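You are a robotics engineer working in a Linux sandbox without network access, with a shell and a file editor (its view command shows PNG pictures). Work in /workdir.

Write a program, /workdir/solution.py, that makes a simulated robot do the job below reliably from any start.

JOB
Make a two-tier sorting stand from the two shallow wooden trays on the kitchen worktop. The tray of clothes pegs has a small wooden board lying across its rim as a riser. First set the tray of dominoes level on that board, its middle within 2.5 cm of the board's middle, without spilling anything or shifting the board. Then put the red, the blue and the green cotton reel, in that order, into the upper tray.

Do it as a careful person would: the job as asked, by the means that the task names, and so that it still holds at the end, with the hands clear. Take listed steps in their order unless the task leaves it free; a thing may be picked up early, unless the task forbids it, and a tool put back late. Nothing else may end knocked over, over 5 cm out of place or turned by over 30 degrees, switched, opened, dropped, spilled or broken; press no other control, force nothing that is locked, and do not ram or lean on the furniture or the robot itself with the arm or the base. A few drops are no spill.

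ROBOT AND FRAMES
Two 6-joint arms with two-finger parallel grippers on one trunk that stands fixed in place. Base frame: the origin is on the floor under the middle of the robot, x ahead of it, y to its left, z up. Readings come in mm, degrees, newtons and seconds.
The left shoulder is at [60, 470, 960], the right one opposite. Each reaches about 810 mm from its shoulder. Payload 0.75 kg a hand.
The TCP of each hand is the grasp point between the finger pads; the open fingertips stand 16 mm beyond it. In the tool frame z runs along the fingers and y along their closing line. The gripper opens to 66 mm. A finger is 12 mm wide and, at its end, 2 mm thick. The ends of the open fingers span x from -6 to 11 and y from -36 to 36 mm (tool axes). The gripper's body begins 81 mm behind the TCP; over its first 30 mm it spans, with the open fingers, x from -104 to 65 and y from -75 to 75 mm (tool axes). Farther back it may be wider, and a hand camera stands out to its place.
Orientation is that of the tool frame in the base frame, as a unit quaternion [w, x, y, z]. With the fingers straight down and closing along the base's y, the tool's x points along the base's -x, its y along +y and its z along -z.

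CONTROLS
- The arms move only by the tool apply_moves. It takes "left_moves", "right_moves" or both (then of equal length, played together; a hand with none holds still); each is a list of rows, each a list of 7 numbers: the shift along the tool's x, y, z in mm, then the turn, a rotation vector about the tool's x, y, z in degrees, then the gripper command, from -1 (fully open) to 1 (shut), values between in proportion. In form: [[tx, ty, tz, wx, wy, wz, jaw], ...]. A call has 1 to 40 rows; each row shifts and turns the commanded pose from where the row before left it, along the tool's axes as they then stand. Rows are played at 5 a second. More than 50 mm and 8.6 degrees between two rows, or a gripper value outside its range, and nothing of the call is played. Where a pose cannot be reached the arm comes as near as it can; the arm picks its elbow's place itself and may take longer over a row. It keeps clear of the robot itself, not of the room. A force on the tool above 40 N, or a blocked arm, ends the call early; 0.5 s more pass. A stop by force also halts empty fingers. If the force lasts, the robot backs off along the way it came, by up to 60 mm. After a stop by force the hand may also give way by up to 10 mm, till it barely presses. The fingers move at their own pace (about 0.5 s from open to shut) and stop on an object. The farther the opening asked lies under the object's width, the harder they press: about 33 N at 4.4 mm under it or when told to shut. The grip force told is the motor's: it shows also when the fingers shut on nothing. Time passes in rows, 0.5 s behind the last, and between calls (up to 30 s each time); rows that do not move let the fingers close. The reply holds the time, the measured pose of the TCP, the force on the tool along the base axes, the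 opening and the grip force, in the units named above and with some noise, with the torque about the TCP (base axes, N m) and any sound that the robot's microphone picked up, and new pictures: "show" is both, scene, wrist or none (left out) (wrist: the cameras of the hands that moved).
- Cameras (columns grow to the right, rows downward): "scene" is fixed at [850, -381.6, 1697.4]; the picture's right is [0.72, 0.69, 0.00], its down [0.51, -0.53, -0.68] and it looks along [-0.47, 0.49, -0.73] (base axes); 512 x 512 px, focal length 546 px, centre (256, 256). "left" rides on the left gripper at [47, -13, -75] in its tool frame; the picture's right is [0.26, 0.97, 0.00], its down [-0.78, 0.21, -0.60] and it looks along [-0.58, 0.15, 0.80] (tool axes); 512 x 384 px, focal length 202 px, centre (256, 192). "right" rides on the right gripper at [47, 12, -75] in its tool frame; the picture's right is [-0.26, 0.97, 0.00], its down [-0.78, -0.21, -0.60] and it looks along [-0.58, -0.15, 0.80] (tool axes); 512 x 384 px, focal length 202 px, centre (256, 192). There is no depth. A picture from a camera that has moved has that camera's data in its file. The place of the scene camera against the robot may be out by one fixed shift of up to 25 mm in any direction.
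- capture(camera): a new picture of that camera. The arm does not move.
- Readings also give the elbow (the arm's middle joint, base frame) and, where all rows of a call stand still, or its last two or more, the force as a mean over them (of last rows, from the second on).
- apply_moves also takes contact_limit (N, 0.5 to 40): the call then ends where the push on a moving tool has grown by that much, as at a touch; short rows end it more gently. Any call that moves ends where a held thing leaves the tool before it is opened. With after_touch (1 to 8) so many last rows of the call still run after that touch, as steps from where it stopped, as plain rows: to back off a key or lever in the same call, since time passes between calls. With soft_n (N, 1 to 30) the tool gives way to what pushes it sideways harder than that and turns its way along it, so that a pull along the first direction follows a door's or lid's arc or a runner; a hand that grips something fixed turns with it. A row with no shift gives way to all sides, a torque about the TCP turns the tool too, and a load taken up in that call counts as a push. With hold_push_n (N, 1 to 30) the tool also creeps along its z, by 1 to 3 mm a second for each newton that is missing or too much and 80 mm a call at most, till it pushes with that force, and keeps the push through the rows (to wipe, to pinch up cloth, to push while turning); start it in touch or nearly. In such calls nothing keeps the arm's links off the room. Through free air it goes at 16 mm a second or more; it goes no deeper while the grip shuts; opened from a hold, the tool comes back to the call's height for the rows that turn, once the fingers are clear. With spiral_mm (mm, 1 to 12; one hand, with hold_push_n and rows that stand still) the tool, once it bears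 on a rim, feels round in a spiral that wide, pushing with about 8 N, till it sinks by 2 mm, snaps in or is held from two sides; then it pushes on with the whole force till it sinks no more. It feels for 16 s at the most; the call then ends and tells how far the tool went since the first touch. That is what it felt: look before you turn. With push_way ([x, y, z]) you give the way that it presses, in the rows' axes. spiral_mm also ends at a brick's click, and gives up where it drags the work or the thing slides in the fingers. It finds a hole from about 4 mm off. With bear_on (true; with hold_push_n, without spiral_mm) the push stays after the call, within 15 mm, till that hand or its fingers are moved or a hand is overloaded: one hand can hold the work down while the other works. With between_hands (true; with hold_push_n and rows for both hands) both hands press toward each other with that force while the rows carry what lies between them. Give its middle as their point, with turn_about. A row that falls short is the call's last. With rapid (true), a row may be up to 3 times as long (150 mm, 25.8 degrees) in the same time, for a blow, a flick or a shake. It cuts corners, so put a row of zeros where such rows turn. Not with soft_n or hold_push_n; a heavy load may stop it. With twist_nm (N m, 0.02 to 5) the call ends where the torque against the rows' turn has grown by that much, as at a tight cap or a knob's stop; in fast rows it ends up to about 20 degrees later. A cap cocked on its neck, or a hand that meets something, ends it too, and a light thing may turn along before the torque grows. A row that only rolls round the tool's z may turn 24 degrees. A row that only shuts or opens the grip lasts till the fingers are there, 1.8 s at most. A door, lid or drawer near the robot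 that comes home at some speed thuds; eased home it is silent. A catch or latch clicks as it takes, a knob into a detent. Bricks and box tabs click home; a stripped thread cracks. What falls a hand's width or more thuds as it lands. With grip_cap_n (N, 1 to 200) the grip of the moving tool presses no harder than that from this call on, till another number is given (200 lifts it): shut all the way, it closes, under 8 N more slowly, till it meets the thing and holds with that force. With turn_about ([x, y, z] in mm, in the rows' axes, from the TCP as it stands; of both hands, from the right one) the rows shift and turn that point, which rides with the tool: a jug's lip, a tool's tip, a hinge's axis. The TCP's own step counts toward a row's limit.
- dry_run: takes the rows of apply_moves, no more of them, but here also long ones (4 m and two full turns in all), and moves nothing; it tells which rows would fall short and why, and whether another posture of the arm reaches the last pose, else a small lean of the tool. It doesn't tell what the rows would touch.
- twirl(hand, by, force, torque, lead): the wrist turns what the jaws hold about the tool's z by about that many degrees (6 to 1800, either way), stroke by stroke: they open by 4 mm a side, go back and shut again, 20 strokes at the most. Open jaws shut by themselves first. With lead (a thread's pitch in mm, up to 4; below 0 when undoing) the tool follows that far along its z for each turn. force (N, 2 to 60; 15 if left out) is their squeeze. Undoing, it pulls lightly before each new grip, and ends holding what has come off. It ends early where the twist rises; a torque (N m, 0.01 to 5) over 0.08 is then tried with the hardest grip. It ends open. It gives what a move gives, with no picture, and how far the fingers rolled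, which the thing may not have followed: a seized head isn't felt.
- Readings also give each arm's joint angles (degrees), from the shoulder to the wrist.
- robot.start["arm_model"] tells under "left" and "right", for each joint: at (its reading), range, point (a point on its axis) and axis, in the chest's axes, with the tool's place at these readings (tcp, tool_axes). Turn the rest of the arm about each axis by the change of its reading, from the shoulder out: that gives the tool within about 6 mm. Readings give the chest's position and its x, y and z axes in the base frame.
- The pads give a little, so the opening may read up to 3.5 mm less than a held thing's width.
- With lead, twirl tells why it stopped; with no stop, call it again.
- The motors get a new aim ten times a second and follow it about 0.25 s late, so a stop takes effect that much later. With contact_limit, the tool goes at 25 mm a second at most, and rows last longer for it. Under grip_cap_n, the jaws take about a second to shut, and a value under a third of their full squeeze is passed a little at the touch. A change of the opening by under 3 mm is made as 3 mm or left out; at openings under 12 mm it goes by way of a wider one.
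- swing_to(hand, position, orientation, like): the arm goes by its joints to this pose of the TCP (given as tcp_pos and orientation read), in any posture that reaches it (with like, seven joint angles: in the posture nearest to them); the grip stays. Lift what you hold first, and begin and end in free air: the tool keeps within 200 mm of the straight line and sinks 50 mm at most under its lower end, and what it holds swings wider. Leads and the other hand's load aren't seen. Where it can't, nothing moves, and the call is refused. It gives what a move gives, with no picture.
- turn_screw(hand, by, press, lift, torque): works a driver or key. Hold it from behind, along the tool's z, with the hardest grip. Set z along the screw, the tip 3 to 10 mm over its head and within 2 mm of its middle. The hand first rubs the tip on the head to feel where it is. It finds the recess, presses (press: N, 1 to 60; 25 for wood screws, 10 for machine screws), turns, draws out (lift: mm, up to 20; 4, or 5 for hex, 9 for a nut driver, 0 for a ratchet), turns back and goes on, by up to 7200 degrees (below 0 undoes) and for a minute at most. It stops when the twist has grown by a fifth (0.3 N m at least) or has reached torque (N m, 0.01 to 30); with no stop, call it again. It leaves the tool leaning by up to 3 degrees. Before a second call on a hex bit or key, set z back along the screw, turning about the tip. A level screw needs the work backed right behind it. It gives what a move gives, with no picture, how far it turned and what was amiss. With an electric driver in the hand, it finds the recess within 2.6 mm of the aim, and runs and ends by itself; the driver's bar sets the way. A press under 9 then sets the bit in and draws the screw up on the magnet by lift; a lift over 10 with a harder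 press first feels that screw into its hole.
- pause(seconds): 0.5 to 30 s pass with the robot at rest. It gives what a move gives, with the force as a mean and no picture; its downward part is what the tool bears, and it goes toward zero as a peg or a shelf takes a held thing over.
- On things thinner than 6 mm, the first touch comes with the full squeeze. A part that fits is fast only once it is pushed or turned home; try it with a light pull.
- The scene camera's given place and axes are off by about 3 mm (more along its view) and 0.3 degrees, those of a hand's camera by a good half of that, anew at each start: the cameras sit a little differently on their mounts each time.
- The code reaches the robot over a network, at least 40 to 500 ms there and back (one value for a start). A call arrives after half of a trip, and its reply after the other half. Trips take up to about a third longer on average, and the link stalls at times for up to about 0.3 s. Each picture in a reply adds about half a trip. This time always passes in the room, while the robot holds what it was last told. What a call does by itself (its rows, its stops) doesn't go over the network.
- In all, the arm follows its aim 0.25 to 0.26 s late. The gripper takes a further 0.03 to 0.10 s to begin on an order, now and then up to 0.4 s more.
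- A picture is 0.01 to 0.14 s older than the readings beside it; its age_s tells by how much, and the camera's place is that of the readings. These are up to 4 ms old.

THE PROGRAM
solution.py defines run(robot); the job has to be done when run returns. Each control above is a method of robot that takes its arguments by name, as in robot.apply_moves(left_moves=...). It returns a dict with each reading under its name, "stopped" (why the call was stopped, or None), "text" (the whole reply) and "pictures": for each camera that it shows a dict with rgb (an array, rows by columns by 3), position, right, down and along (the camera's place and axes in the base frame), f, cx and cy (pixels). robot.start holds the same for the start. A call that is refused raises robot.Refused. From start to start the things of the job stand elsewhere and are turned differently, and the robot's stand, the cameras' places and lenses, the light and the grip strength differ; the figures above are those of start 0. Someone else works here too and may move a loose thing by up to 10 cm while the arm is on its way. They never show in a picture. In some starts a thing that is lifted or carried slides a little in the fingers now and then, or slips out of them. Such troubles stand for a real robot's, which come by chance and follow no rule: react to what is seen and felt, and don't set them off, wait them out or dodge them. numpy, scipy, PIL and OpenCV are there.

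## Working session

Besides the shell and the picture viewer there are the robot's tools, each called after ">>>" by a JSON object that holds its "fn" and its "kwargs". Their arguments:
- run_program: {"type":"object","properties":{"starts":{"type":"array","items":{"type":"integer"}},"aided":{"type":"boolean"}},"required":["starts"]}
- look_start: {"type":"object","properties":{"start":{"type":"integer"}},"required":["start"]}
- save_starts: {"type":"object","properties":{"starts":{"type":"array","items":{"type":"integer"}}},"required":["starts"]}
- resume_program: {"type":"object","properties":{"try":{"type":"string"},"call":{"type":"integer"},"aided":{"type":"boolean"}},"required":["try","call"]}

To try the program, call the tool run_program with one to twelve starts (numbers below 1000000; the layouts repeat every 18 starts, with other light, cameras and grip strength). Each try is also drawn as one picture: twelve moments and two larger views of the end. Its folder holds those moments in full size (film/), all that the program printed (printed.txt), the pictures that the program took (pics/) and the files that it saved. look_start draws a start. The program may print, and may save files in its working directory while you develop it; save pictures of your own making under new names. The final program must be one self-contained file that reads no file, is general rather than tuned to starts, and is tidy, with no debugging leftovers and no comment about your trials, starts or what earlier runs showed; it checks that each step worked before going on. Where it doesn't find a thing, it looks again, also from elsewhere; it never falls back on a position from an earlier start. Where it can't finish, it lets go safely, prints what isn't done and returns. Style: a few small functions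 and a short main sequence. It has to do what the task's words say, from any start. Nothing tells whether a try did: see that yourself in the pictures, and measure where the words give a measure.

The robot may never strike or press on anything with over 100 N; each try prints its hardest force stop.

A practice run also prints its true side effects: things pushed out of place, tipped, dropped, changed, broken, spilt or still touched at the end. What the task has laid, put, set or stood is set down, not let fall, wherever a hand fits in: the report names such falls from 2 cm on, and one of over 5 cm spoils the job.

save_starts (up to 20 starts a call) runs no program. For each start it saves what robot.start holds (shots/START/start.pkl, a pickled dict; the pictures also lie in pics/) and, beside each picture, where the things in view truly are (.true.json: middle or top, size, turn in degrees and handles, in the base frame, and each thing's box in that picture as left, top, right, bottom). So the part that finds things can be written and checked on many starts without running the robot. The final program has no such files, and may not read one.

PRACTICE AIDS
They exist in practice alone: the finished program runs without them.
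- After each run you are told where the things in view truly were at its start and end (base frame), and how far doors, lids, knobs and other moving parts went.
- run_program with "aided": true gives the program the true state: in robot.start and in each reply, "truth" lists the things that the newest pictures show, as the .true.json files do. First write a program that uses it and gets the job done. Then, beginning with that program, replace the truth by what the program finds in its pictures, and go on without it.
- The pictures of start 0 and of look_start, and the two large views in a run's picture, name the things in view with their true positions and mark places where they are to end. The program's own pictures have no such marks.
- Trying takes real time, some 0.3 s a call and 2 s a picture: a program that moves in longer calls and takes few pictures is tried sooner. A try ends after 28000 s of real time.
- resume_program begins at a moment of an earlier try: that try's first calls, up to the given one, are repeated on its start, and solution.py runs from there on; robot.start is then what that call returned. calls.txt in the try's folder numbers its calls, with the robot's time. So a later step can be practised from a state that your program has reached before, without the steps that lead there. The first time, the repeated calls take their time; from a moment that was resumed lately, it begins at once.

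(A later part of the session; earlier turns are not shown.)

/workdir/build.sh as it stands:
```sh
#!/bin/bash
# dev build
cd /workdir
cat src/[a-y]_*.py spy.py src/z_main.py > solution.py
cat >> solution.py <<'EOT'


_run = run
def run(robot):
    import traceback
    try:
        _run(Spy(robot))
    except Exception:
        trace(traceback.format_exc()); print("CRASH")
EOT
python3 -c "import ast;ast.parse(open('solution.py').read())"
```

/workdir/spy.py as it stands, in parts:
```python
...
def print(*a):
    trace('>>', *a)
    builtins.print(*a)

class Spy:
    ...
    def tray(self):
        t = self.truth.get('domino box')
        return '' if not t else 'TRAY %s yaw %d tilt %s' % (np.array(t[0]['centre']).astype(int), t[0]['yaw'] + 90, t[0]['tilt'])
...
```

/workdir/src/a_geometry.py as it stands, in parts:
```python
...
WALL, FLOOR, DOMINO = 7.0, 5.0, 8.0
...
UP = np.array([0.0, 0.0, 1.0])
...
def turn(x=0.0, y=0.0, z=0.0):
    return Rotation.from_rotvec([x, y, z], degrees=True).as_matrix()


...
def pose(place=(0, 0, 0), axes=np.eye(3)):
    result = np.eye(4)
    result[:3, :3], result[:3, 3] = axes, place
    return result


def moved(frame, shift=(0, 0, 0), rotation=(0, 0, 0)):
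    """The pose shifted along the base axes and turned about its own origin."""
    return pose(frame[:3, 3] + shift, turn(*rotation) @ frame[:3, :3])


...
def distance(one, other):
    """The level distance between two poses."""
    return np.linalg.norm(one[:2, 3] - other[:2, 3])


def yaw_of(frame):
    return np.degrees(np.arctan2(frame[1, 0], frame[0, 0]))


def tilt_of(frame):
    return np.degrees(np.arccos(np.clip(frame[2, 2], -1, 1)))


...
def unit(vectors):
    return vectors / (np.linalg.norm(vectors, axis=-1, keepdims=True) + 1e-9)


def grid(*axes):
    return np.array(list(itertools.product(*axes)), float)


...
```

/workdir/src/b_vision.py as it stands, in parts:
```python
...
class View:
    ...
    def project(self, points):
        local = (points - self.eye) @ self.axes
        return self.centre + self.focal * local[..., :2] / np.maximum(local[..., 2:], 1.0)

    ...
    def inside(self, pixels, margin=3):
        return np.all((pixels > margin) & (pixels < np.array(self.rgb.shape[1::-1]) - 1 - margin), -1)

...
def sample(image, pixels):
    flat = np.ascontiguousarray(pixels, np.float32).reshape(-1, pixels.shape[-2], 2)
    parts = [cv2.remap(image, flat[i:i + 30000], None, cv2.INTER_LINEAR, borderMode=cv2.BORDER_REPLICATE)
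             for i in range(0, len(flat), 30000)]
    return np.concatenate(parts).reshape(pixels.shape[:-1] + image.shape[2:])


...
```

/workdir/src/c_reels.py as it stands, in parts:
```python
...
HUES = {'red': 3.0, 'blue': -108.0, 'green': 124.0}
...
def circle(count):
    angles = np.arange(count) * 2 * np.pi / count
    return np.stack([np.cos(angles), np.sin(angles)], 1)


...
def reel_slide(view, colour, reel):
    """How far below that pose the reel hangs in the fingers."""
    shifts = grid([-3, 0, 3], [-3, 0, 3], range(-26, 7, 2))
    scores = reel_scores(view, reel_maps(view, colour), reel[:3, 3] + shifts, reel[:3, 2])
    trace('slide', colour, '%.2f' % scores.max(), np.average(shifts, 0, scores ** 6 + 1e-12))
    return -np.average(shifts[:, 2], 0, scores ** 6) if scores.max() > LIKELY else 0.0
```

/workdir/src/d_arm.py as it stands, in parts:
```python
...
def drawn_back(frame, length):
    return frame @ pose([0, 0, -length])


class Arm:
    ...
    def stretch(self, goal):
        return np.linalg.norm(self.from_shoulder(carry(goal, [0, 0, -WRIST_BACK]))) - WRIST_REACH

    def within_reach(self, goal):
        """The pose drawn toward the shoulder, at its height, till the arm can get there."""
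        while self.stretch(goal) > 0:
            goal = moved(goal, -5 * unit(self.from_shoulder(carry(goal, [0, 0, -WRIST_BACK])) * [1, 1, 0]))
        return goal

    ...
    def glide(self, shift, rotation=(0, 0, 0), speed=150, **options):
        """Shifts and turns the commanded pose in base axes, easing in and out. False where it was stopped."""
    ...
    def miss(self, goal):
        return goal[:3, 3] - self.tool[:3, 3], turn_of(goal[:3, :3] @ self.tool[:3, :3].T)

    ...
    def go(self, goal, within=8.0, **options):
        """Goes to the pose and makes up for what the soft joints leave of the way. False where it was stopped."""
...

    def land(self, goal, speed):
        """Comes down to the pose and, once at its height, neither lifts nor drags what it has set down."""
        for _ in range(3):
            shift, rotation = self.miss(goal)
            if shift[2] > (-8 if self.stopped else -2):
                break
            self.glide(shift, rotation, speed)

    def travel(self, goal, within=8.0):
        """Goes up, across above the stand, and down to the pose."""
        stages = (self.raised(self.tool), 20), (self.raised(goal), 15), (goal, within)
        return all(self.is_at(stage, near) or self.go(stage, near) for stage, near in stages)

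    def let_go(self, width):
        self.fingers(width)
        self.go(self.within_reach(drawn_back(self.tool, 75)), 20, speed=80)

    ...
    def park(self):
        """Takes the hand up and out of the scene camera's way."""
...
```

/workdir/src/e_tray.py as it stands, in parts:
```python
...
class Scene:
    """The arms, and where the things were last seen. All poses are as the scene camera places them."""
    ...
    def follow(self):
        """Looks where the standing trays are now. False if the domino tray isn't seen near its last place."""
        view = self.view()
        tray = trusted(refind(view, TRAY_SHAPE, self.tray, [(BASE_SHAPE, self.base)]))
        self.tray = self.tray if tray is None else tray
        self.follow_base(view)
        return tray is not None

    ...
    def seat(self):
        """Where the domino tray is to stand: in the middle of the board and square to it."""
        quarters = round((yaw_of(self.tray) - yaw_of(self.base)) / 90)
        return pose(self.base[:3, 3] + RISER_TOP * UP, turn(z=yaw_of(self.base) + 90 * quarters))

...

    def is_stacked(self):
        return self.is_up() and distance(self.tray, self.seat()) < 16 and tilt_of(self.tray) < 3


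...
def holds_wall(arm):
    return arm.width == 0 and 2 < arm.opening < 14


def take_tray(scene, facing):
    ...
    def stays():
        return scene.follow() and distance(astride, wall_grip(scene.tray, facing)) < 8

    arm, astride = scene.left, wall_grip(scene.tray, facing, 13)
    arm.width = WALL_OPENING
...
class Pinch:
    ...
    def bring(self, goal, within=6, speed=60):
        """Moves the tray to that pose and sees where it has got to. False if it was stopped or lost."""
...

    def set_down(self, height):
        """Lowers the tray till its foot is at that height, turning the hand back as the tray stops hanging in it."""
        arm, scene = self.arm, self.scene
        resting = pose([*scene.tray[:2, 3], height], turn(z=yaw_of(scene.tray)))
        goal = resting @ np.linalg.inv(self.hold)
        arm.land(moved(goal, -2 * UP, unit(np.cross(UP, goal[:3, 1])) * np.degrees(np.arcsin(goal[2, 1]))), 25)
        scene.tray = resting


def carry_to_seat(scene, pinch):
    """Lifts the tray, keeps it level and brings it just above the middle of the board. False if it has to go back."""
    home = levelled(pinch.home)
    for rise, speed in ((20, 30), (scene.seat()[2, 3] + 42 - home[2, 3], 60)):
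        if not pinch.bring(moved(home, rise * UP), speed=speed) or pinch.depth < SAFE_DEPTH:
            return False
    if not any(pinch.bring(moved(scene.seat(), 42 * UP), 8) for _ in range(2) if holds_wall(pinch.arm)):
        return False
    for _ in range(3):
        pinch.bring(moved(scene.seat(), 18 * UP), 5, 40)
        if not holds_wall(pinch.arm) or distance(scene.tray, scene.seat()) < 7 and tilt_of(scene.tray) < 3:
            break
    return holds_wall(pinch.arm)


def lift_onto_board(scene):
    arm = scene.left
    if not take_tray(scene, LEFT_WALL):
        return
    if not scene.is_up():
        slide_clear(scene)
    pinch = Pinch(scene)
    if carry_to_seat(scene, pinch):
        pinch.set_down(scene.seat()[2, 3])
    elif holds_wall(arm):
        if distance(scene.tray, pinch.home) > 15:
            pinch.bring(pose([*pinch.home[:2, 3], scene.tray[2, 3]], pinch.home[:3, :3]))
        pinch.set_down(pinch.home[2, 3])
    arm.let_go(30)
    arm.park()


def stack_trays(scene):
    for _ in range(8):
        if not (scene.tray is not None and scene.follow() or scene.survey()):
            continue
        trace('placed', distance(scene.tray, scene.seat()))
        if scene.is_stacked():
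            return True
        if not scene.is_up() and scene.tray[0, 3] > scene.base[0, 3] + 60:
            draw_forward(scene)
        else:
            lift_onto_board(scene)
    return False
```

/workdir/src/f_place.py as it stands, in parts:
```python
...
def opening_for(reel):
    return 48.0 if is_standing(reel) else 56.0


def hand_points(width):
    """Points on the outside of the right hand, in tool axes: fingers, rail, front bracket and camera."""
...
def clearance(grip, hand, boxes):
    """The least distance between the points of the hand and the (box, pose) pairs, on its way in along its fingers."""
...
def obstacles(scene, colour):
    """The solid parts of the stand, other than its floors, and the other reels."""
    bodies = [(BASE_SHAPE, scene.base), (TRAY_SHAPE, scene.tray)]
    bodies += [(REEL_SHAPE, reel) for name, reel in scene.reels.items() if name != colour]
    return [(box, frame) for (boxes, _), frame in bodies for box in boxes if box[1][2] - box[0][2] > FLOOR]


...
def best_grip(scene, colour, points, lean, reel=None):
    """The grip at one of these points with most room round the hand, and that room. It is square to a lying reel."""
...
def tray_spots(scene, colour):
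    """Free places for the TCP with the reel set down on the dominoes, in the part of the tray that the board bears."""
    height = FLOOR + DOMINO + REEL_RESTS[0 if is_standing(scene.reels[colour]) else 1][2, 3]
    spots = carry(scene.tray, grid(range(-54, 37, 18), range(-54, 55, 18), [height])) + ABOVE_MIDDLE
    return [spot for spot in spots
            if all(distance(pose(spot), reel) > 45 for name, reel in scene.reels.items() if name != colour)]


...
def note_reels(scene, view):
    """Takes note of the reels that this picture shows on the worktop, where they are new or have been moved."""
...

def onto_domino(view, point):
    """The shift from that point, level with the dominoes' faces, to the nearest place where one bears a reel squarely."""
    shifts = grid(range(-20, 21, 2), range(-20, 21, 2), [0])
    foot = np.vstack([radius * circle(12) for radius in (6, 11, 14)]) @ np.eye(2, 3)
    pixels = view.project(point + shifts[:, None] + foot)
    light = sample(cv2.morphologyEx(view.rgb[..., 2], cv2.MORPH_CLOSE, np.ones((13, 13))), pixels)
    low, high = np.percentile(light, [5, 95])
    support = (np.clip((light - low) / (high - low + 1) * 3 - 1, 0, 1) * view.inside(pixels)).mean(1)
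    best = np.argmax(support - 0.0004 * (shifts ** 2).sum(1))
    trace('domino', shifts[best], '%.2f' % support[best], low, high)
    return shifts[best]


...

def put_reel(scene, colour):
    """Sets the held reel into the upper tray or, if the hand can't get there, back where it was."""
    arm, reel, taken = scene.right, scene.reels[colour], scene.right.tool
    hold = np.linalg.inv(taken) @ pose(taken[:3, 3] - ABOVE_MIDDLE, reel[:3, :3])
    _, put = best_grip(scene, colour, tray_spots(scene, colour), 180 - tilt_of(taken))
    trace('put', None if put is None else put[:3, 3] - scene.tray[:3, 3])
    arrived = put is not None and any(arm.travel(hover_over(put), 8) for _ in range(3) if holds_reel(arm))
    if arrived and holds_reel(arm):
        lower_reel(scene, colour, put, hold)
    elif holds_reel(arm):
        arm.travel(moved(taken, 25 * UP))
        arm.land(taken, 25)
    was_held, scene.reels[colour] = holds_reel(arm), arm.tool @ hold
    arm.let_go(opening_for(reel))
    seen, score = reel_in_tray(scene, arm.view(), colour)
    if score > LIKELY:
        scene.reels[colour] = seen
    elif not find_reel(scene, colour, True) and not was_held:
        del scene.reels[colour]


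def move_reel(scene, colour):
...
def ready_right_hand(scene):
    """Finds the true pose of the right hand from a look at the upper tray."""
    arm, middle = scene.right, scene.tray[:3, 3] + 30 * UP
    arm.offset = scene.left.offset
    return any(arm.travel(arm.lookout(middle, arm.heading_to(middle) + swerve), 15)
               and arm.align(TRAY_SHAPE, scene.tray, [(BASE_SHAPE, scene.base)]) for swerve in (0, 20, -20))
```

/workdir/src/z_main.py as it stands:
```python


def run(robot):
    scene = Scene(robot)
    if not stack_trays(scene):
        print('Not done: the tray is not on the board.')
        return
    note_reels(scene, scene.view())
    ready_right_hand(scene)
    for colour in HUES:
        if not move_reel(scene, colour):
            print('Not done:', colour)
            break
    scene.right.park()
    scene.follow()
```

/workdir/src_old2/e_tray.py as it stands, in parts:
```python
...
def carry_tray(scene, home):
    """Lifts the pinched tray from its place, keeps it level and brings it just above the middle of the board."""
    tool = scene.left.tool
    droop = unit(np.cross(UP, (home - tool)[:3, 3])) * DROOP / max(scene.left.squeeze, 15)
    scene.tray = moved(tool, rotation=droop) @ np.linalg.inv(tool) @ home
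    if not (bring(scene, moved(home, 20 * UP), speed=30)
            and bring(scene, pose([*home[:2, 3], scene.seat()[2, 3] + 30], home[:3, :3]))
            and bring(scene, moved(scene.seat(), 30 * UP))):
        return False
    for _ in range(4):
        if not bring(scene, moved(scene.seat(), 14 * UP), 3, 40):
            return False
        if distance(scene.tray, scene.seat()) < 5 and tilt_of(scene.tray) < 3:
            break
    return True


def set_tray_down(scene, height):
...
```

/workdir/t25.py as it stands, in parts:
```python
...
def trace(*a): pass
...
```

```bash
cd /workdir; for s in 40 36; do grep -E "^( #[0-9]+ [0-9]+s l|watch|align|placed|slide|>>|Trace)" runs/013_start$s/trace.txt | cut -c1-140; done
```

```text
 #1 2s l [ 265  567 1166] z [ -1   0 -57] F [11  4 10] op 65.9 0  TRAY [359 340 935] yaw 0 tilt 0
placed 372.4148294799727
 #4 17s l [ 213  370 1138] z [ 11   1 -56] F [ 3 -1  8] op 48.0 0  TRAY [359 340 935] yaw 0 tilt 0
align left 0.92 244 1 offset [-22.9  -9.1   4.1] skew [-0.3  0.4  1.2]
 #7 19s l [ 328  434 1118] z [ 25  -1 -52] F [-2 -1  7] op 48.0 0  TRAY [359 340 935] yaw 0 tilt 0
 #8 21s l [ 330  436 1004] z [ 25   0 -52] F [-2 -2  7] op 48.0 0  TRAY [359 340 935] yaw 0 tilt 0
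 #10 24s l [354 438 950] z [ 24   0 -52] F [-2  0  7] op 48.0 0  TRAY [359 340 935] yaw 0 tilt 0
 #12 26s l [354 438 949] z [ 24   0 -52] F [-3 -1  5] op 13.0 0  TRAY [359 340 935] yaw 0 tilt 0
 #13 27s l [354 438 936] z [ 25   0 -52] F [0 2 8] op 13.0 0  TRAY [359 340 935] yaw 0 tilt 0
 #14 28s l [354 438 936] z [ 25   0 -52] F [-4  1 10] op 6.7 32  TRAY [359 341 935] yaw 0 tilt 0
 #17 31s l [348 438 938] z [ 23  -5 -52] F [  4  -2 -17] op 7.7 32  TRAY [355 340 936] yaw 1 tilt 1
 #18 32s l [354 439 956] z [ 25  -6 -51] F [  6   1 -14] op 7.7 32  TRAY [362 341 955] yaw 2 tilt 3
watch 0.99 [-0.4 -0.2  0.2  5.9 -2.1  1.9] depth 28
 #21 36s l [ 359  438 1055] z [ 23  -6 -52] F [  2  -2 -15] op 7.7 32  TRAY [ 365  340 1054] yaw 0 tilt 1
watch 0.99 [-0.6 -0.2  0.3  6.  -1.9  2.1] depth 28
 #24 44s l [ 366   65 1058] z [ 24  -5 -52] F [-10  19 -14] op 7.7 33  TRAY [ 369  -34 1054] yaw 0 tilt 2
watch 0.98 [-1.  -0.2  0.6  6.2 -2.1  2.2] depth 29
 #27 47s l [ 366   66 1028] z [ 23  -6 -52] F [ 3 -8  0] op 7.7 32  TRAY [ 370  -33 1025] yaw 0 tilt 1
watch 0.99 [-1.  -0.3  0.6  6.2 -2.   2.2] depth 29
 #30 50s l [ 367   70 1016] z [ 23  -2 -53] F [-8 19 -9] op 6.9 32  TRAY [ 371  -28 1012] yaw 0 tilt 1
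 #31 52s l [ 367   68 1013] z [ 23  -1 -53] F [-8 18 -7] op 6.7 32  TRAY [ 371  -29 1011] yaw -1 tilt 0
 #32 53s l [ 368   67 1014] z [ 23  -1 -52] F [-8 18 -5] op 6.7 32  TRAY [ 371  -31 1011] yaw -1 tilt 0
 #33 55s l [ 368   67 1014] z [ 23  -1 -52] F [ 2 -3  3] op 29.8 0  TRAY [ 371  -31 1011] yaw -1 tilt 0
 #34 57s l [ 338   61 1062] z [ 22   1 -53] F [ 2 -2 -8] op 29.8 0  TRAY [ 371  -31 1011] yaw -1 tilt 0
 #35 58s l [ 337   66 1083] z [ 23  -1 -52] F [ 0 -2 -7] op 29.8 0  TRAY [ 371  -31 1011] yaw -1 tilt 0
 #36 59s l [ 336   70 1132] z [ 24  -3 -52] F [ -8  14 -10] op 29.8 0  TRAY [ 371  -31 1011] yaw -1 tilt 0
 #37 60s l [ 337   67 1124] z [ 23  -2 -52] F [ 0 -2  7] op 29.8 0  TRAY [ 371  -31 1011] yaw -1 tilt 0
 #38 62s l [ 265  567 1165] z [ -1   0 -57] F [12  4  8] op 29.8 0  TRAY [ 371  -31 1011] yaw -1 tilt 0
placed 1.6187837841766748
align right 0.93 208 1 offset [-17.7  -9.7   5.8] skew [-2.7 -0.6  0.7]
slide red 0.62 [0.1 2.3 1.6]
slide blue 1.00 [ 0.4 -0.1 -1.4]
slide green 0.70 [ 1.2  0.2 -3.4]
 #1 1s l [ 264  569 1165] z [ -1   0 -57] F [10  7 10] op 66.0 0  TRAY [542 239 935] yaw 0 tilt 0
placed 223.10445196636564
 #4 18s l [ 407  295 1138] z [ 10   1 -56] F [-12   8  -9] op 48.1 0  TRAY [542 239 935] yaw 0 tilt 0
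align left 0.91 230 1 offset [-9.  13.9  8. ] skew [ 1.3  0.1 -3.5]
 #7 20s l [ 512  338 1117] z [ 25   1 -52] F [ 0 -1  6] op 48.1 0  TRAY [542 239 935] yaw 0 tilt 0
 #8 22s l [ 509  339 1005] z [ 25   1 -52] F [ 3 -1  7] op 48.1 0  TRAY [542 239 935] yaw 0 tilt 0
 #10 25s l [532 339 946] z [ 24   2 -52] F [-4  2  4] op 48.1 0  TRAY [542 239 935] yaw 0 tilt 0
 #11 26s l [535 341 945] z [ 24   2 -52] F [-16   4  -2] op 48.1 0  TRAY [542 239 935] yaw 0 tilt 0
 #12 27s l [536 340 946] z [ 24   1 -52] F [-14   3  -3] op 48.1 0  TRAY [542 239 935] yaw 0 tilt 0
 #14 29s l [536 338 946] z [ 24   1 -52] F [-10   2  -2] op 13.0 0  TRAY [542 240 935] yaw 0 tilt 0
 #15 30s l [538 339 942] z [ 25   1 -51] F [ 5 -4  6] op 13.5 1  TRAY [542 240 935] yaw 0 tilt 0
 #16 31s l [535 340 934] z [ 25   1 -52] F [ 4 -4  8] op 13.5 2  TRAY [542 241 935] yaw 0 tilt 0
 #17 32s l [535 340 933] z [ 25   1 -52] F [ 0 -2  7] op 6.8 33  TRAY [542 244 935] yaw 0 tilt 0
 #19 33s l [535 340 933] z [ 25   1 -52] F [  9 -11  13] op 6.8 33  TRAY [542 244 935] yaw 0 tilt 0
 #20 34s l [536 346 933] z [ 25   1 -52] F [ 12 -13  12] op 6.8 33  TRAY [544 251 935] yaw 1 tilt 0
 #22 37s l [534 358 932] z [ 23  -3 -52] F [18 -7 -3] op 7.3 33  TRAY [544 263 935] yaw 1 tilt 0
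 #23 38s l [533 353 935] z [ 23  -4 -52] F [  6   0 -13] op 7.5 33  TRAY [545 258 938] yaw 3 tilt 0
 #24 39s l [537 345 952] z [ 25  -5 -51] F [  2   0 -16] op 7.5 33  TRAY [548 249 957] yaw 2 tilt 3
watch 0.99 [-0.3 -0.2  0.1  5.2 -1.5  1.5] depth 29
 #27 43s l [ 542  343 1051] z [ 23  -5 -52] F [  0  -1 -16] op 7.5 33  TRAY [ 550  246 1055] yaw 0 tilt 1
 #28 44s l [ 539  345 1057] z [ 23  -6 -52] F [20 -6 -4] op 7.5 34  TRAY [ 545  248 1061] yaw 0 tilt 1
 #29 45s l [ 534  348 1053] z [ 23  -6 -52] F [23 -7  1] op 7.5 34  TRAY [ 541  250 1057] yaw 0 tilt 1
watch 0.99 [-0.6 -0.2  0.3  5.4 -1.4  1.7] depth 29
 #32 51s l [ 509  115 1064] z [ 25  -5 -51] F [-20  20 -17] op 7.5 32  TRAY [ 515   17 1065] yaw -1 tilt 1
 #33 52s l [ 512  114 1051] z [ 23  -5 -52] F [-24  21 -18] op 7.5 33  TRAY [ 519   16 1053] yaw 0 tilt 1
watch 0.99 [-0.7 -0.1  0.4  5.4 -1.4  1.8] depth 29
 #36 55s l [ 513  116 1010] z [ 23  -4 -52] F [ 23 -22   4] op 7.3 33  TRAY [ 520   18 1011] yaw 0 tilt 0
 #37 56s l [ 511  120 1018] z [ 23  -4 -52] F [ 24 -23   0] op 7.5 33  TRAY [ 518   22 1019] yaw 0 tilt 1
 #38 57s l [ 511  120 1022] z [ 23  -4 -52] F [  0  -1 -15] op 7.5 34  TRAY [ 518   22 1023] yaw 0 tilt 1
watch 0.99 [-0.5 -0.1  0.   5.2 -2.4  1.5] depth 29
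 #41 60s l [ 510  122 1030] z [ 25  -2 -52] F [-7  7 -8] op 7.5 33  TRAY [ 516   24 1026] yaw 0 tilt 4
 #42 62s l [ 511  122 1014] z [ 24   0 -52] F [-20  21 -13] op 7.0 33  TRAY [ 518   25 1013] yaw 0 tilt 1
 #43 63s l [ 512  122 1010] z [ 24   0 -52] F [-16  16  -8] op 6.8 33  TRAY [ 518   25 1011] yaw -1 tilt 0
 #44 64s l [ 512  120 1014] z [ 24   0 -52] F [-17  16  -8] op 29.6 0  TRAY [ 518   24 1011] yaw -1 tilt 0
 #45 66s l [ 484  116 1060] z [ 22   1 -53] F [-1  2 -8] op 29.6 0  TRAY [ 518   24 1011] yaw -1 tilt 0
 #46 67s l [ 482  120 1084] z [ 24   0 -52] F [-1  1 -8] op 29.6 0  TRAY [ 518   24 1011] yaw -1 tilt 0
 #47 68s l [ 480  122 1139] z [ 25  -2 -51] F [-20  20 -16] op 29.6 0  TRAY [ 518   24 1011] yaw -1 tilt 0
 #48 69s l [ 482  121 1119] z [ 24  -1 -52] F [ 5 -7 10] op 29.6 0  TRAY [ 518   24 1011] yaw -1 tilt 0
 #49 71s l [ 265  567 1166] z [ -1   0 -57] F [10  4  9] op 29.6 0  TRAY [ 518   24 1011] yaw -1 tilt 0
placed 4.200293693543489
align right 0.81 201 5 offset [-14.   14.6  13. ] skew [-4.  -2.  -0.2]
slide red 0.29 [ 1.  -2.7 -3.8]
slide blue 0.67 [ 2.3 -2.   2.2]
slide green 0.52 [ 2.5 -0.6 -1.6]
```

```bash
cd /workdir; cat > tr.py <<'EOT'
import sys,pickle,numpy as np
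from scipy.spatial.transform import Rotation
log=pickle.load(open(sys.argv[1]+'/log.pkl','rb')); a,b=int(sys.argv[2]),int(sys.argv[3]); T={}
for n,name,kw,r in log:
    tr=r.get('truth') or []
    for nm in {t['name'] for t in tr}: T[nm]=[t for t in tr if t['name']==nm]
    if a<=n<=b and 'right_tcp_pos' in r:
        w,x,y,z=r['right_orientation']; R=Rotation.from_quat([x,y,z,w]).as_matrix()
        t=T['domino box'][0]; reels=T.get('cotton reel',[])
        near=min(reels,key=lambda q:np.linalg.norm(np.array(q['centre'])-r['right_tcp_pos']))
        print(n,np.round(r['right_tcp_pos']).astype(int),np.round(R[:,2]*57.3).astype(int),'F',np.round(r['right_ft_force']).astype(int),'el %d'%r['right_joint angles'][3],'op %d'%r['right_opening'],'tray',np.array(t['centre']).astype(int),int(t['yaw']+90),t['tilt'],'reel',np.array(near['centre']).astype(int),near['tilt'],'STOP' if r['stopped'] else '')
EOT
python3 tr.py runs/013_start36 50 127; grep -E "^(plan|put|domino|in tray)" runs/013_start36/trace.txt
```

```text
52 [ 423 -133 1147] [ 20  21 -50] F [-13 -13 -13] el 66 op 66 tray [ 518   24 1011] -1 0 reel [ 467 -213  924] 0 
54 [ 520 -240 1106] [ 33  12 -46] F [12  7  6] el 80 op 48 tray [ 518   24 1011] -1 0 reel [ 558 -225  924] 0 
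55 [ 516 -247  999] [ 35  12 -44] F [4 1 7] el 101 op 48 tray [ 518   24 1011] -1 0 reel [ 558 -225  924] 0 
56 [ 516 -247  982] [ 33  12 -45] F [-11  -6  -2] el 102 op 48 tray [ 518   24 1011] -1 0 reel [ 558 -225  924] 0 
58 [ 544 -228  955] [ 33  12 -45] F [-14  -9  -1] el 96 op 48 tray [ 518   24 1011] -1 0 reel [ 558 -225  924] 0 
59 [ 544 -222  956] [ 33  12 -45] F [-13  -9   0] el 95 op 48 tray [ 518   24 1011] -1 0 reel [ 558 -225  924] 0 
61 [ 567 -213  928] [ 33  12 -45] F [-15  -8   0] el 91 op 48 tray [ 518   24 1011] -1 0 reel [ 558 -225  924] 0 
62 [ 568 -212  929] [ 33  12 -45] F [-11  -5   1] el 91 op 25 tray [ 518   24 1011] -1 0 reel [ 559 -225  924] 0 
63 [ 575 -210 1096] [ 32  12 -46] F [-6 -2 -9] el 62 op 25 tray [ 518   24 1011] -1 0 reel [ 564 -218 1092] 1 
64 [ 570 -213 1112] [ 33  12 -45] F [-1 -1 -9] el 62 op 25 tray [ 518   24 1011] -1 0 reel [ 558 -221 1108] 1 
65 [ 489  -11 1137] [ 28  24 -44] F [-21 -24 -17] el 30 op 24 tray [ 518   24 1011] -1 0 reel [ 478  -23 1133] 3 
66 [ 493   -6 1116] [ 27  23 -45] F [-22 -23 -14] el 28 op 23 tray [ 518   24 1011] -1 0 reel [ 481  -18 1112] 1 
67 [ 508    8 1096] [ 27  23 -45] F [-5 -4  0] el 15 op 23 tray [ 518   24 1011] -1 0 reel [ 498   -4 1104] 7 
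68 [ 509    9 1091] [ 27  23 -45] F [2 1 4] el 14 op 23 tray [ 518   24 1011] -1 0 reel [ 499   -3 1087] 5 
69 [ 511   11 1082] [ 27  23 -45] F [0 2 3] el 16 op 23 tray [ 518   24 1011] -1 0 reel [ 500   -2 1078] 4 
71 [ 512   11 1082] [ 27  23 -45] F [1 1 3] el 15 op 23 tray [ 518   24 1011] -1 0 reel [ 501   -2 1078] 5 
72 [ 515   11 1080] [ 27  23 -45] F [-5 -3  0] el 16 op 23 tray [ 518   24 1011] -1 0 reel [ 504   -3 1076] 5 
73 [ 516   10 1079] [ 27  23 -45] F [-1  0  3] el 16 op 23 tray [ 518   24 1011] -1 0 reel [ 505   -3 1075] 5 
74 [ 525   14 1061] [ 27  23 -45] F [-6 -5  2] el 15 op 23 tray [ 518   24 1011] -1 0 reel [ 515    1 1057] 5 
75 [ 542   23 1017] [ 27  23 -45] F [-7 -8  0] el 14 op 23 tray [ 518   24 1011] -1 0 reel [ 533   11 1014] 3 
76 [ 543   24 1006] [ 26  23 -45] F [3 4 0] el 13 op 47 tray [ 518   24 1011] -1 0 reel [ 536   12 1013] 0 
77 [ 512  -10 1045] [ 26  22 -47] F [ 0  1 -9] el 42 op 47 tray [ 515   16 1011] -3 0 reel [ 530    2 1013] 0 
79 [ 498  -26 1136] [ 26  23 -45] F [-7 -7 -8] el 20 op 47 tray [ 515   16 1011] -3 0 reel [ 530    2 1013] 0 
80 [ 435 -237 1120] [ 32  15 -45] F [12  9  8] el 95 op 47 tray [ 515   16 1011] -3 0 reel [ 467 -213  924] 0 
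81 [ 428 -240  999] [ 33  16 -44] F [2 1 7] el 117 op 47 tray [ 515   16 1011] -3 0 reel [ 467 -213  924] 0 
82 [ 430 -237  985] [ 32  16 -45] F [2 3 7] el 117 op 47 tray [ 515   16 1011] -3 0 reel [ 467 -213  924] 0 
84 [ 450 -218  949] [ 31  15 -46] F [-10  -8   0] el 114 op 47 tray [ 515   16 1011] -3 0 reel [ 467 -213  924] 0 
85 [ 456 -213  957] [ 32  16 -45] F [-12  -8  -4] el 112 op 47 tray [ 515   16 1011] -3 0 reel [ 467 -213  924] 0 
87 [ 473 -203  929] [ 32  15 -45] F [-11  -9   1] el 110 op 47 tray [ 515   16 1011] -3 0 reel [ 467 -213  924] 0 
88 [ 474 -202  930] [ 32  15 -45] F [-12  -8   0] el 110 op 26 tray [ 515   16 1011] -3 0 reel [ 468 -214  924] 0 
89 [ 483 -202 1098] [ 31  15 -46] F [ -1   0 -10] el 84 op 26 tray [ 515   16 1011] -3 0 reel [ 473 -209 1093] 2 
90 [ 456    7 1135] [ 17  33 -44] F [-20 -22 -17] el 34 op 26 tray [ 515   16 1011] -3 0 reel [ 452   -4 1135] 4 
91 [ 458   11 1117] [ 16  32 -45] F [-7 -8 -2] el 33 op 26 tray [ 515   16 1011] -3 0 reel [ 454    0 1117] 3 
92 [ 484   34 1073] [ 15  31 -46] F [-10 -11  -3] el 15 op 26 tray [ 515   16 1011] -3 0 reel [ 482   24 1094] 4 
94 [ 484   34 1079] [ 16  32 -45] F [2 2 5] el 14 op 26 tray [ 515   16 1011] -3 0 reel [ 481   23 1080] 3 
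95 [ 486   36 1071] [ 16  32 -45] F [3 3 4] el 15 op 26 tray [ 515   16 1011] -3 0 reel [ 483   24 1072] 2 
96 [ 487   36 1070] [ 16  32 -45] F [-10 -11  -4] el 15 op 26 tray [ 515   16 1011] -3 0 reel [ 483   25 1071] 2 
97 [ 491   50 1045] [ 16  32 -45] F [-2 -2  4] el 17 op 26 tray [ 515   16 1011] -3 0 reel [ 487   38 1044] 3 
98 [ 492   50 1012] [ 16  32 -45] F [10  9 10] el 34 op 26 tray [ 515   16 1011] -3 0 reel [ 490   38 1013] 1 
99 [ 492   50 1007] [ 16  32 -45] F [10 11  8] el 35 op 48 tray [ 515   16 1011] -3 0 reel [ 490   38 1013] 0 
100 [ 478    8 1046] [ 15  31 -46] F [19 20  4] el 47 op 48 tray [ 515   16 1011] -3 0 reel [ 490   38 1013] 0 
102 [ 467   -5 1127] [ 15  31 -45] F [-16 -15 -14] el 29 op 48 tray [ 515   16 1011] -3 0 reel [ 490   38 1013] 0 
103 [ 598 -175 1127] [ 30  11 -48] F [-2 -1  2] el 21 op 48 tray [ 515   16 1011] -3 0 reel [ 623 -176  924] 0 
104 [ 605 -170  971] [ 28  11 -49] F [20 12  4] el 60 op 48 tray [ 515   16 1011] -3 0 reel [ 623 -176  924] 0 
105 [ 605 -170  979] [ 28  11 -49] F [ 7  3 -5] el 60 op 48 tray [ 515   16 1011] -3 0 reel [ 623 -176  924] 0 
106 [ 606 -170  987] [ 29  11 -48] F [-3 -1 -9] el 60 op 48 tray [ 515   16 1011] -3 0 reel [ 623 -176  924] 0 
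108 [ 612 -181  966] [ 30  12 -47] F [22 13  2] el 65 op 48 tray [ 515   16 1011] -3 0 reel [ 623 -176  924] 0 
109 [ 611 -181  965] [ 30  12 -47] F [12  7 -1] el 65 op 48 tray [ 515   16 1011] -3 0 reel [ 623 -176  924] 0 
110 [ 610 -182  964] [ 29  12 -48] F [-6 -2 -4] el 65 op 48 tray [ 515   16 1011] -3 0 reel [ 623 -176  924] 0 
112 [ 626 -171  934] [ 29  12 -48] F [-21 -13  -2] el 61 op 48 tray [ 515   16 1011] -3 0 reel [ 623 -176  924] 0 
113 [ 630 -169  929] [ 30  11 -48] F [-22 -14  -3] el 59 op 48 tray [ 515   16 1011] -3 0 reel [ 623 -176  924] 0 
114 [ 631 -168  930] [ 30  12 -48] F [-16 -10  -1] el 59 op 26 tray [ 515   16 1011] -3 0 reel [ 624 -178  924] 0 
115 [ 610 -180 1118] [ 30  12 -47] F [-14  -7  -7] el 20 op 26 tray [ 515   16 1011] -3 0 reel [ 601 -187 1120] 2 
116 [ 451  -41 1118] [  5  32 -47] F [-20 -17 -14] el 38 op 26 tray [ 515   16 1011] -3 0 reel [ 449  -52 1119] 4 
117 [ 467  -19 1083] [  4  31 -48] F [-22 -20 -12] el 33 op 26 tray [ 515   16 1011] -3 0 reel [ 465  -29 1084] 4 
119 [ 463    5 1070] [  6  32 -47] F [-1 -2  4] el 32 op 26 tray [ 515   16 1011] -3 0 reel [ 462   -6 1072] 5 
120 [ 463    6 1035] [  4  31 -48] F [11 11  9] el 39 op 26 tray [ 515   16 1011] -3 0 reel [ 463   -4 1037] 3 
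121 [ 465    5 1011] [  4  31 -48] F [20 20 11] el 45 op 26 tray [ 515   16 1011] -3 0 reel [ 466   -5 1013] 2 
122 [ 465    5 1009] [  4  31 -48] F [16 16  7] el 45 op 48 tray [ 515   16 1011] -3 0 reel [ 466   -5 1013] 0 
123 [ 468  -38 1058] [  3  30 -49] F [-1  1 -8] el 45 op 48 tray [ 515   16 1011] -3 0 reel [ 466   -5 1013] 0 
125 [ 454  -49 1120] [  3  30 -48] F [ -6  -3 -10] el 33 op 48 tray [ 515   16 1011] -3 0 reel [ 466   -5 1013] 0 
126 [ 266 -566 1167] [ -1   0 -57] F [10 -4 10] el 90 op 48 tray [ 515   16 1011] -3 0 reel [ 466   -5 1013] 0 
plan red 14
put [ 0. -0. 42.]
domino [16. -4.  0.] 0.92 67.0 233.625
in tray? red [19.9 -9.3 32. ] 0.45
plan blue 13
put [-35.7  18.5  42. ]
domino [4. 6. 0.] 0.99 61.0 190.1064453125
in tray? blue [-35.7  14.6  32. ] 0.31
plan green 13
put [-54.5 -35.2  42. ]
domino [-6. 14.  0.] 0.97 59.0 175.0
in tray? green [-59.9 -32.7  32. ] 0.62
```

```bash
cd /workdir; python3 - <<'EOT'
s=open('src/d_arm.py').read()
a=s.index("    def land("); b=s.index("    def travel(")
s=s[:a]+'''    def land(self, goal, speed):
        """Comes down in stages, as the joints' friction makes the hand overshoot, and never rises again."""
        for share in (0.4, 0.7, 1, 1, 1):
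            shift, rotation = self.miss(goal)
            if shift[2] > (-8 if self.stopped else -2):
                break
            self.glide(shift * [1, 1, share if shift[2] < -10 else 1], rotation, speed)

'''+s[b:]
s=s.replace("self.go(self.within_reach(drawn_back(self.tool, 75)), 20, speed=80)","self.go(self.within_reach(moved(drawn_back(self.tool, 65), 25 * UP)), 20, speed=80)")
open('src/d_arm.py','w').write(s)

s=open('src/e_tray.py').read()
s=s.replace('''        arm.land(moved(goal, -2 * UP, unit(np.cross(UP, goal[:3, 1])) * np.degrees(np.arcsin(goal[2, 1]))), 25)
''','''        arm.land(moved(goal, 10 * UP), 30)
        arm.land(moved(goal, -2 * UP, unit(np.cross(UP, goal[:3, 1])) * np.degrees(np.arcsin(goal[2, 1])) / 2), 20)
''')
a=s.index("    if not any(pinch.bring("); b=s.index("def lift_onto_board")
s=s[:a]+'''    for _ in range(4):
        pinch.bring(moved(scene.seat(), 42 * UP), 8)
        if not holds_wall(pinch.arm) or distance(scene.tray, scene.seat()) < 10 and tilt_of(scene.tray) < 4:
            break
    return holds_wall(pinch.arm) and distance(scene.tray, scene.seat()) < 20


'''+s[b:]
s=s.replace('''    def set_down(self, height):
        """Lowers the tray till its foot is at that height, turning the hand back as the tray stops hanging in it."""
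        arm, scene = self.arm, self.scene
        resting = pose([*scene.tray[:2, 3], height], turn(z=yaw_of(scene.tray)))
        goal''','''    def set_down(self, resting):
        """Lowers the tray to that pose, turning the hand back as the tray stops hanging in it."""
        arm, scene = self.arm, self.scene
        goal''')
s=s.replace("pinch.set_down(scene.seat()[2, 3])","pinch.set_down(scene.seat())").replace("pinch.set_down(pinch.home[2, 3])","pinch.set_down(pinch.home)")
s=s.replace("def stack_trays(scene):","def stack_trays(scene, within=14):").replace("if scene.is_stacked():","if scene.is_stacked(within):")
s=s.replace("def is_stacked(self):","def is_stacked(self, within):").replace("distance(self.tray, self.seat()) < 16","distance(self.tray, self.seat()) < within")
open('src/e_tray.py','w').write(s)

s=open('src/f_place.py').read()
a=s.index("def onto_domino("); b=s.index("def put_reel(")
s=s[:a]+'''def domino_support(view, points):
    """For each point, level with the dominoes' faces, the share of a reel's foot that they would bear there."""
    foot = np.vstack([radius * circle(12) for radius in (6, 11, 14)]) @ np.eye(2, 3)
    pixels = view.project(points[:, None] + foot)
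    light = sample(cv2.morphologyEx(view.rgb[..., 2], cv2.MORPH_CLOSE, np.ones((13, 13))), pixels)
    low, high = np.percentile(light, [5, 95])
    return (np.clip((light - low) / (high - low + 1) * 3 - 1, 0, 1) * view.inside(pixels)).mean(1)


def lower_reel(scene, colour, put, hold):
    """Sets the held reel down from its hover over that place, on a domino near by and allowing for any slide."""
    arm, boxes, hand = scene.right, obstacles(scene, colour), hand_points(opening_for(scene.reels[colour]))
    view, shifts = arm.view(), grid(range(-18, 19, 3), range(-18, 19, 3), [0])
    support = domino_support(view, [*put[:2, 3], scene.tray[2, 3] + FLOOR + DOMINO] + shifts)
    cramp = [max(14 - clearance(moved(put, shift), hand, boxes), 0) + max(arm.stretch(moved(put, shift)) + 15, 0) / 2
             for shift in shifts]
    shift = shifts[np.argmax(support - 0.0004 * (shifts ** 2).sum(1) - 0.03 * np.array(cramp))]
    trace('domino', shift, '%.2f' % support[np.all(shifts == shift, 1)][0], 'cramp %.0f' % np.array(cramp)[np.all(shifts == shift, 1)][0])
    put = moved(put, shift + reel_slide(view, colour, arm.tool @ hold) * UP)
    arm.land(moved(put, -2 * UP), 35)


'''+s[b:]
s=s.replace('''    _, put = best_grip(scene, colour, tray_spots(scene, colour), 180 - tilt_of(taken))
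''','''    scene.follow()
    _, put = best_grip(scene, colour, tray_spots(scene, colour), 180 - tilt_of(taken))
''')
open('src/f_place.py','w').write(s)

open('src/z_main.py','w').write('''

# ---------------------------------------------------------------- the job

def do_job(scene, undone):
    """Takes the steps in their order, and strikes each off the list once it is seen to be done."""
    if not stack_trays(scene, 14):
        return
    undone.pop(0)
    note_reels(scene, scene.view())
    ready_right_hand(scene)
    for colour in HUES:
        if not move_reel(scene, colour):
            return
        undone.pop(0)
    scene.park()
    if not stack_trays(scene, 20):
        undone.append('the domino tray no longer stands on the middle of the board')


def run(robot):
    scene = Scene(robot)
    undone = ['the domino tray is not on the board'] + [f'the {colour} reel is not in the upper tray' for colour in HUES]
    do_job(scene, undone)
    scene.park()
    print('Not done: ' + '; '.join(undone) if undone else 'Done.')
''')
s=open('src/e_tray.py').read()
s=s.replace("def stack_trays(scene, within=14):","def stack_trays(scene, within):")
open('src/e_tray.py','w').write(s)
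EOT
./build.sh; cat > rep.py <<'EOT'
"""Per-run digest from the aided truth."""
import sys,pickle,glob,re,numpy as np
for d in sorted(glob.glob('runs/%s_start*'%sys.argv[1]),key=lambda d:int(d.split('start')[1])):
    log=pickle.load(open(d+'/log.pkl','rb')); tr=open(d+'/trace.txt').read()
    first={};last={};notes=[];up=None;prev=None;maxtilt=0;rel=[]
    for n,name,kw,r in log:
        for t in r.get('truth') or []:
            if t['name']!='cotton reel': first.setdefault(t['name'],t); last[t['name']]=t
        if 'domino box' in last: maxtilt=max(maxtilt,last['domino box']['tilt'])
        if r.get('stopped'): notes.append('#%d %s'%(n,r['stopped'][17:62]))
        if 'right_opening' in r:
            if up is None and 'right_moves' not in kw and name=='apply_moves' and r['right_tcp_pos'][1]>-450 and 'domino box' in last and last['domino box']['centre'][2]>1000: up=np.array(last['domino box']['centre'])
            reels=[t for t in r.get('truth') or [] if t['name']=='cotton reel']
            if reels and prev is not None and prev[0]>10 and r['right_finger_force']<3: rel.append('%d'%(prev[1]-1013))
            if reels: prev=(r['right_finger_force'],min(reels,key=lambda t:np.linalg.norm(np.array(t['centre'])-r['right_tcp_pos']))['centre'][2])
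    s='%s L%d'%(d.split('start')[1],int(d.split('start')[1])%18)
    if 'domino box' in last:
        b0,b1,t1=(np.array(x['centre']) for x in (first['bare bread board'],last['bare bread board'],last['domino box']))
        s+=' off %s board %s nudged %s maxtilt %d release %s'%((t1-b1)[:2].astype(int),(b1-b0)[:2].astype(int),None if up is None else (t1-up)[:2].astype(int),maxtilt,','.join(rel))
    dep=re.findall(r'watch (\S+).*depth (\S+)',tr)
    s+=' depth %s corr>%s'%('/'.join(x[1] for x in dep),min([x[0] for x in dep],default='-'))
    s+=' slide %s'%','.join(x.split()[-1].split('.')[0] for x in re.findall(r'slide \w+ \S+ \[(.*)\]',tr))
    s+=' plans %d'%len(re.findall(r'^plan',tr,re.M))+' '+' '.join(re.findall(r'^>> (.*)',tr,re.M))
    print(s,notes or '')
EOT
```

```text
(no output)
```

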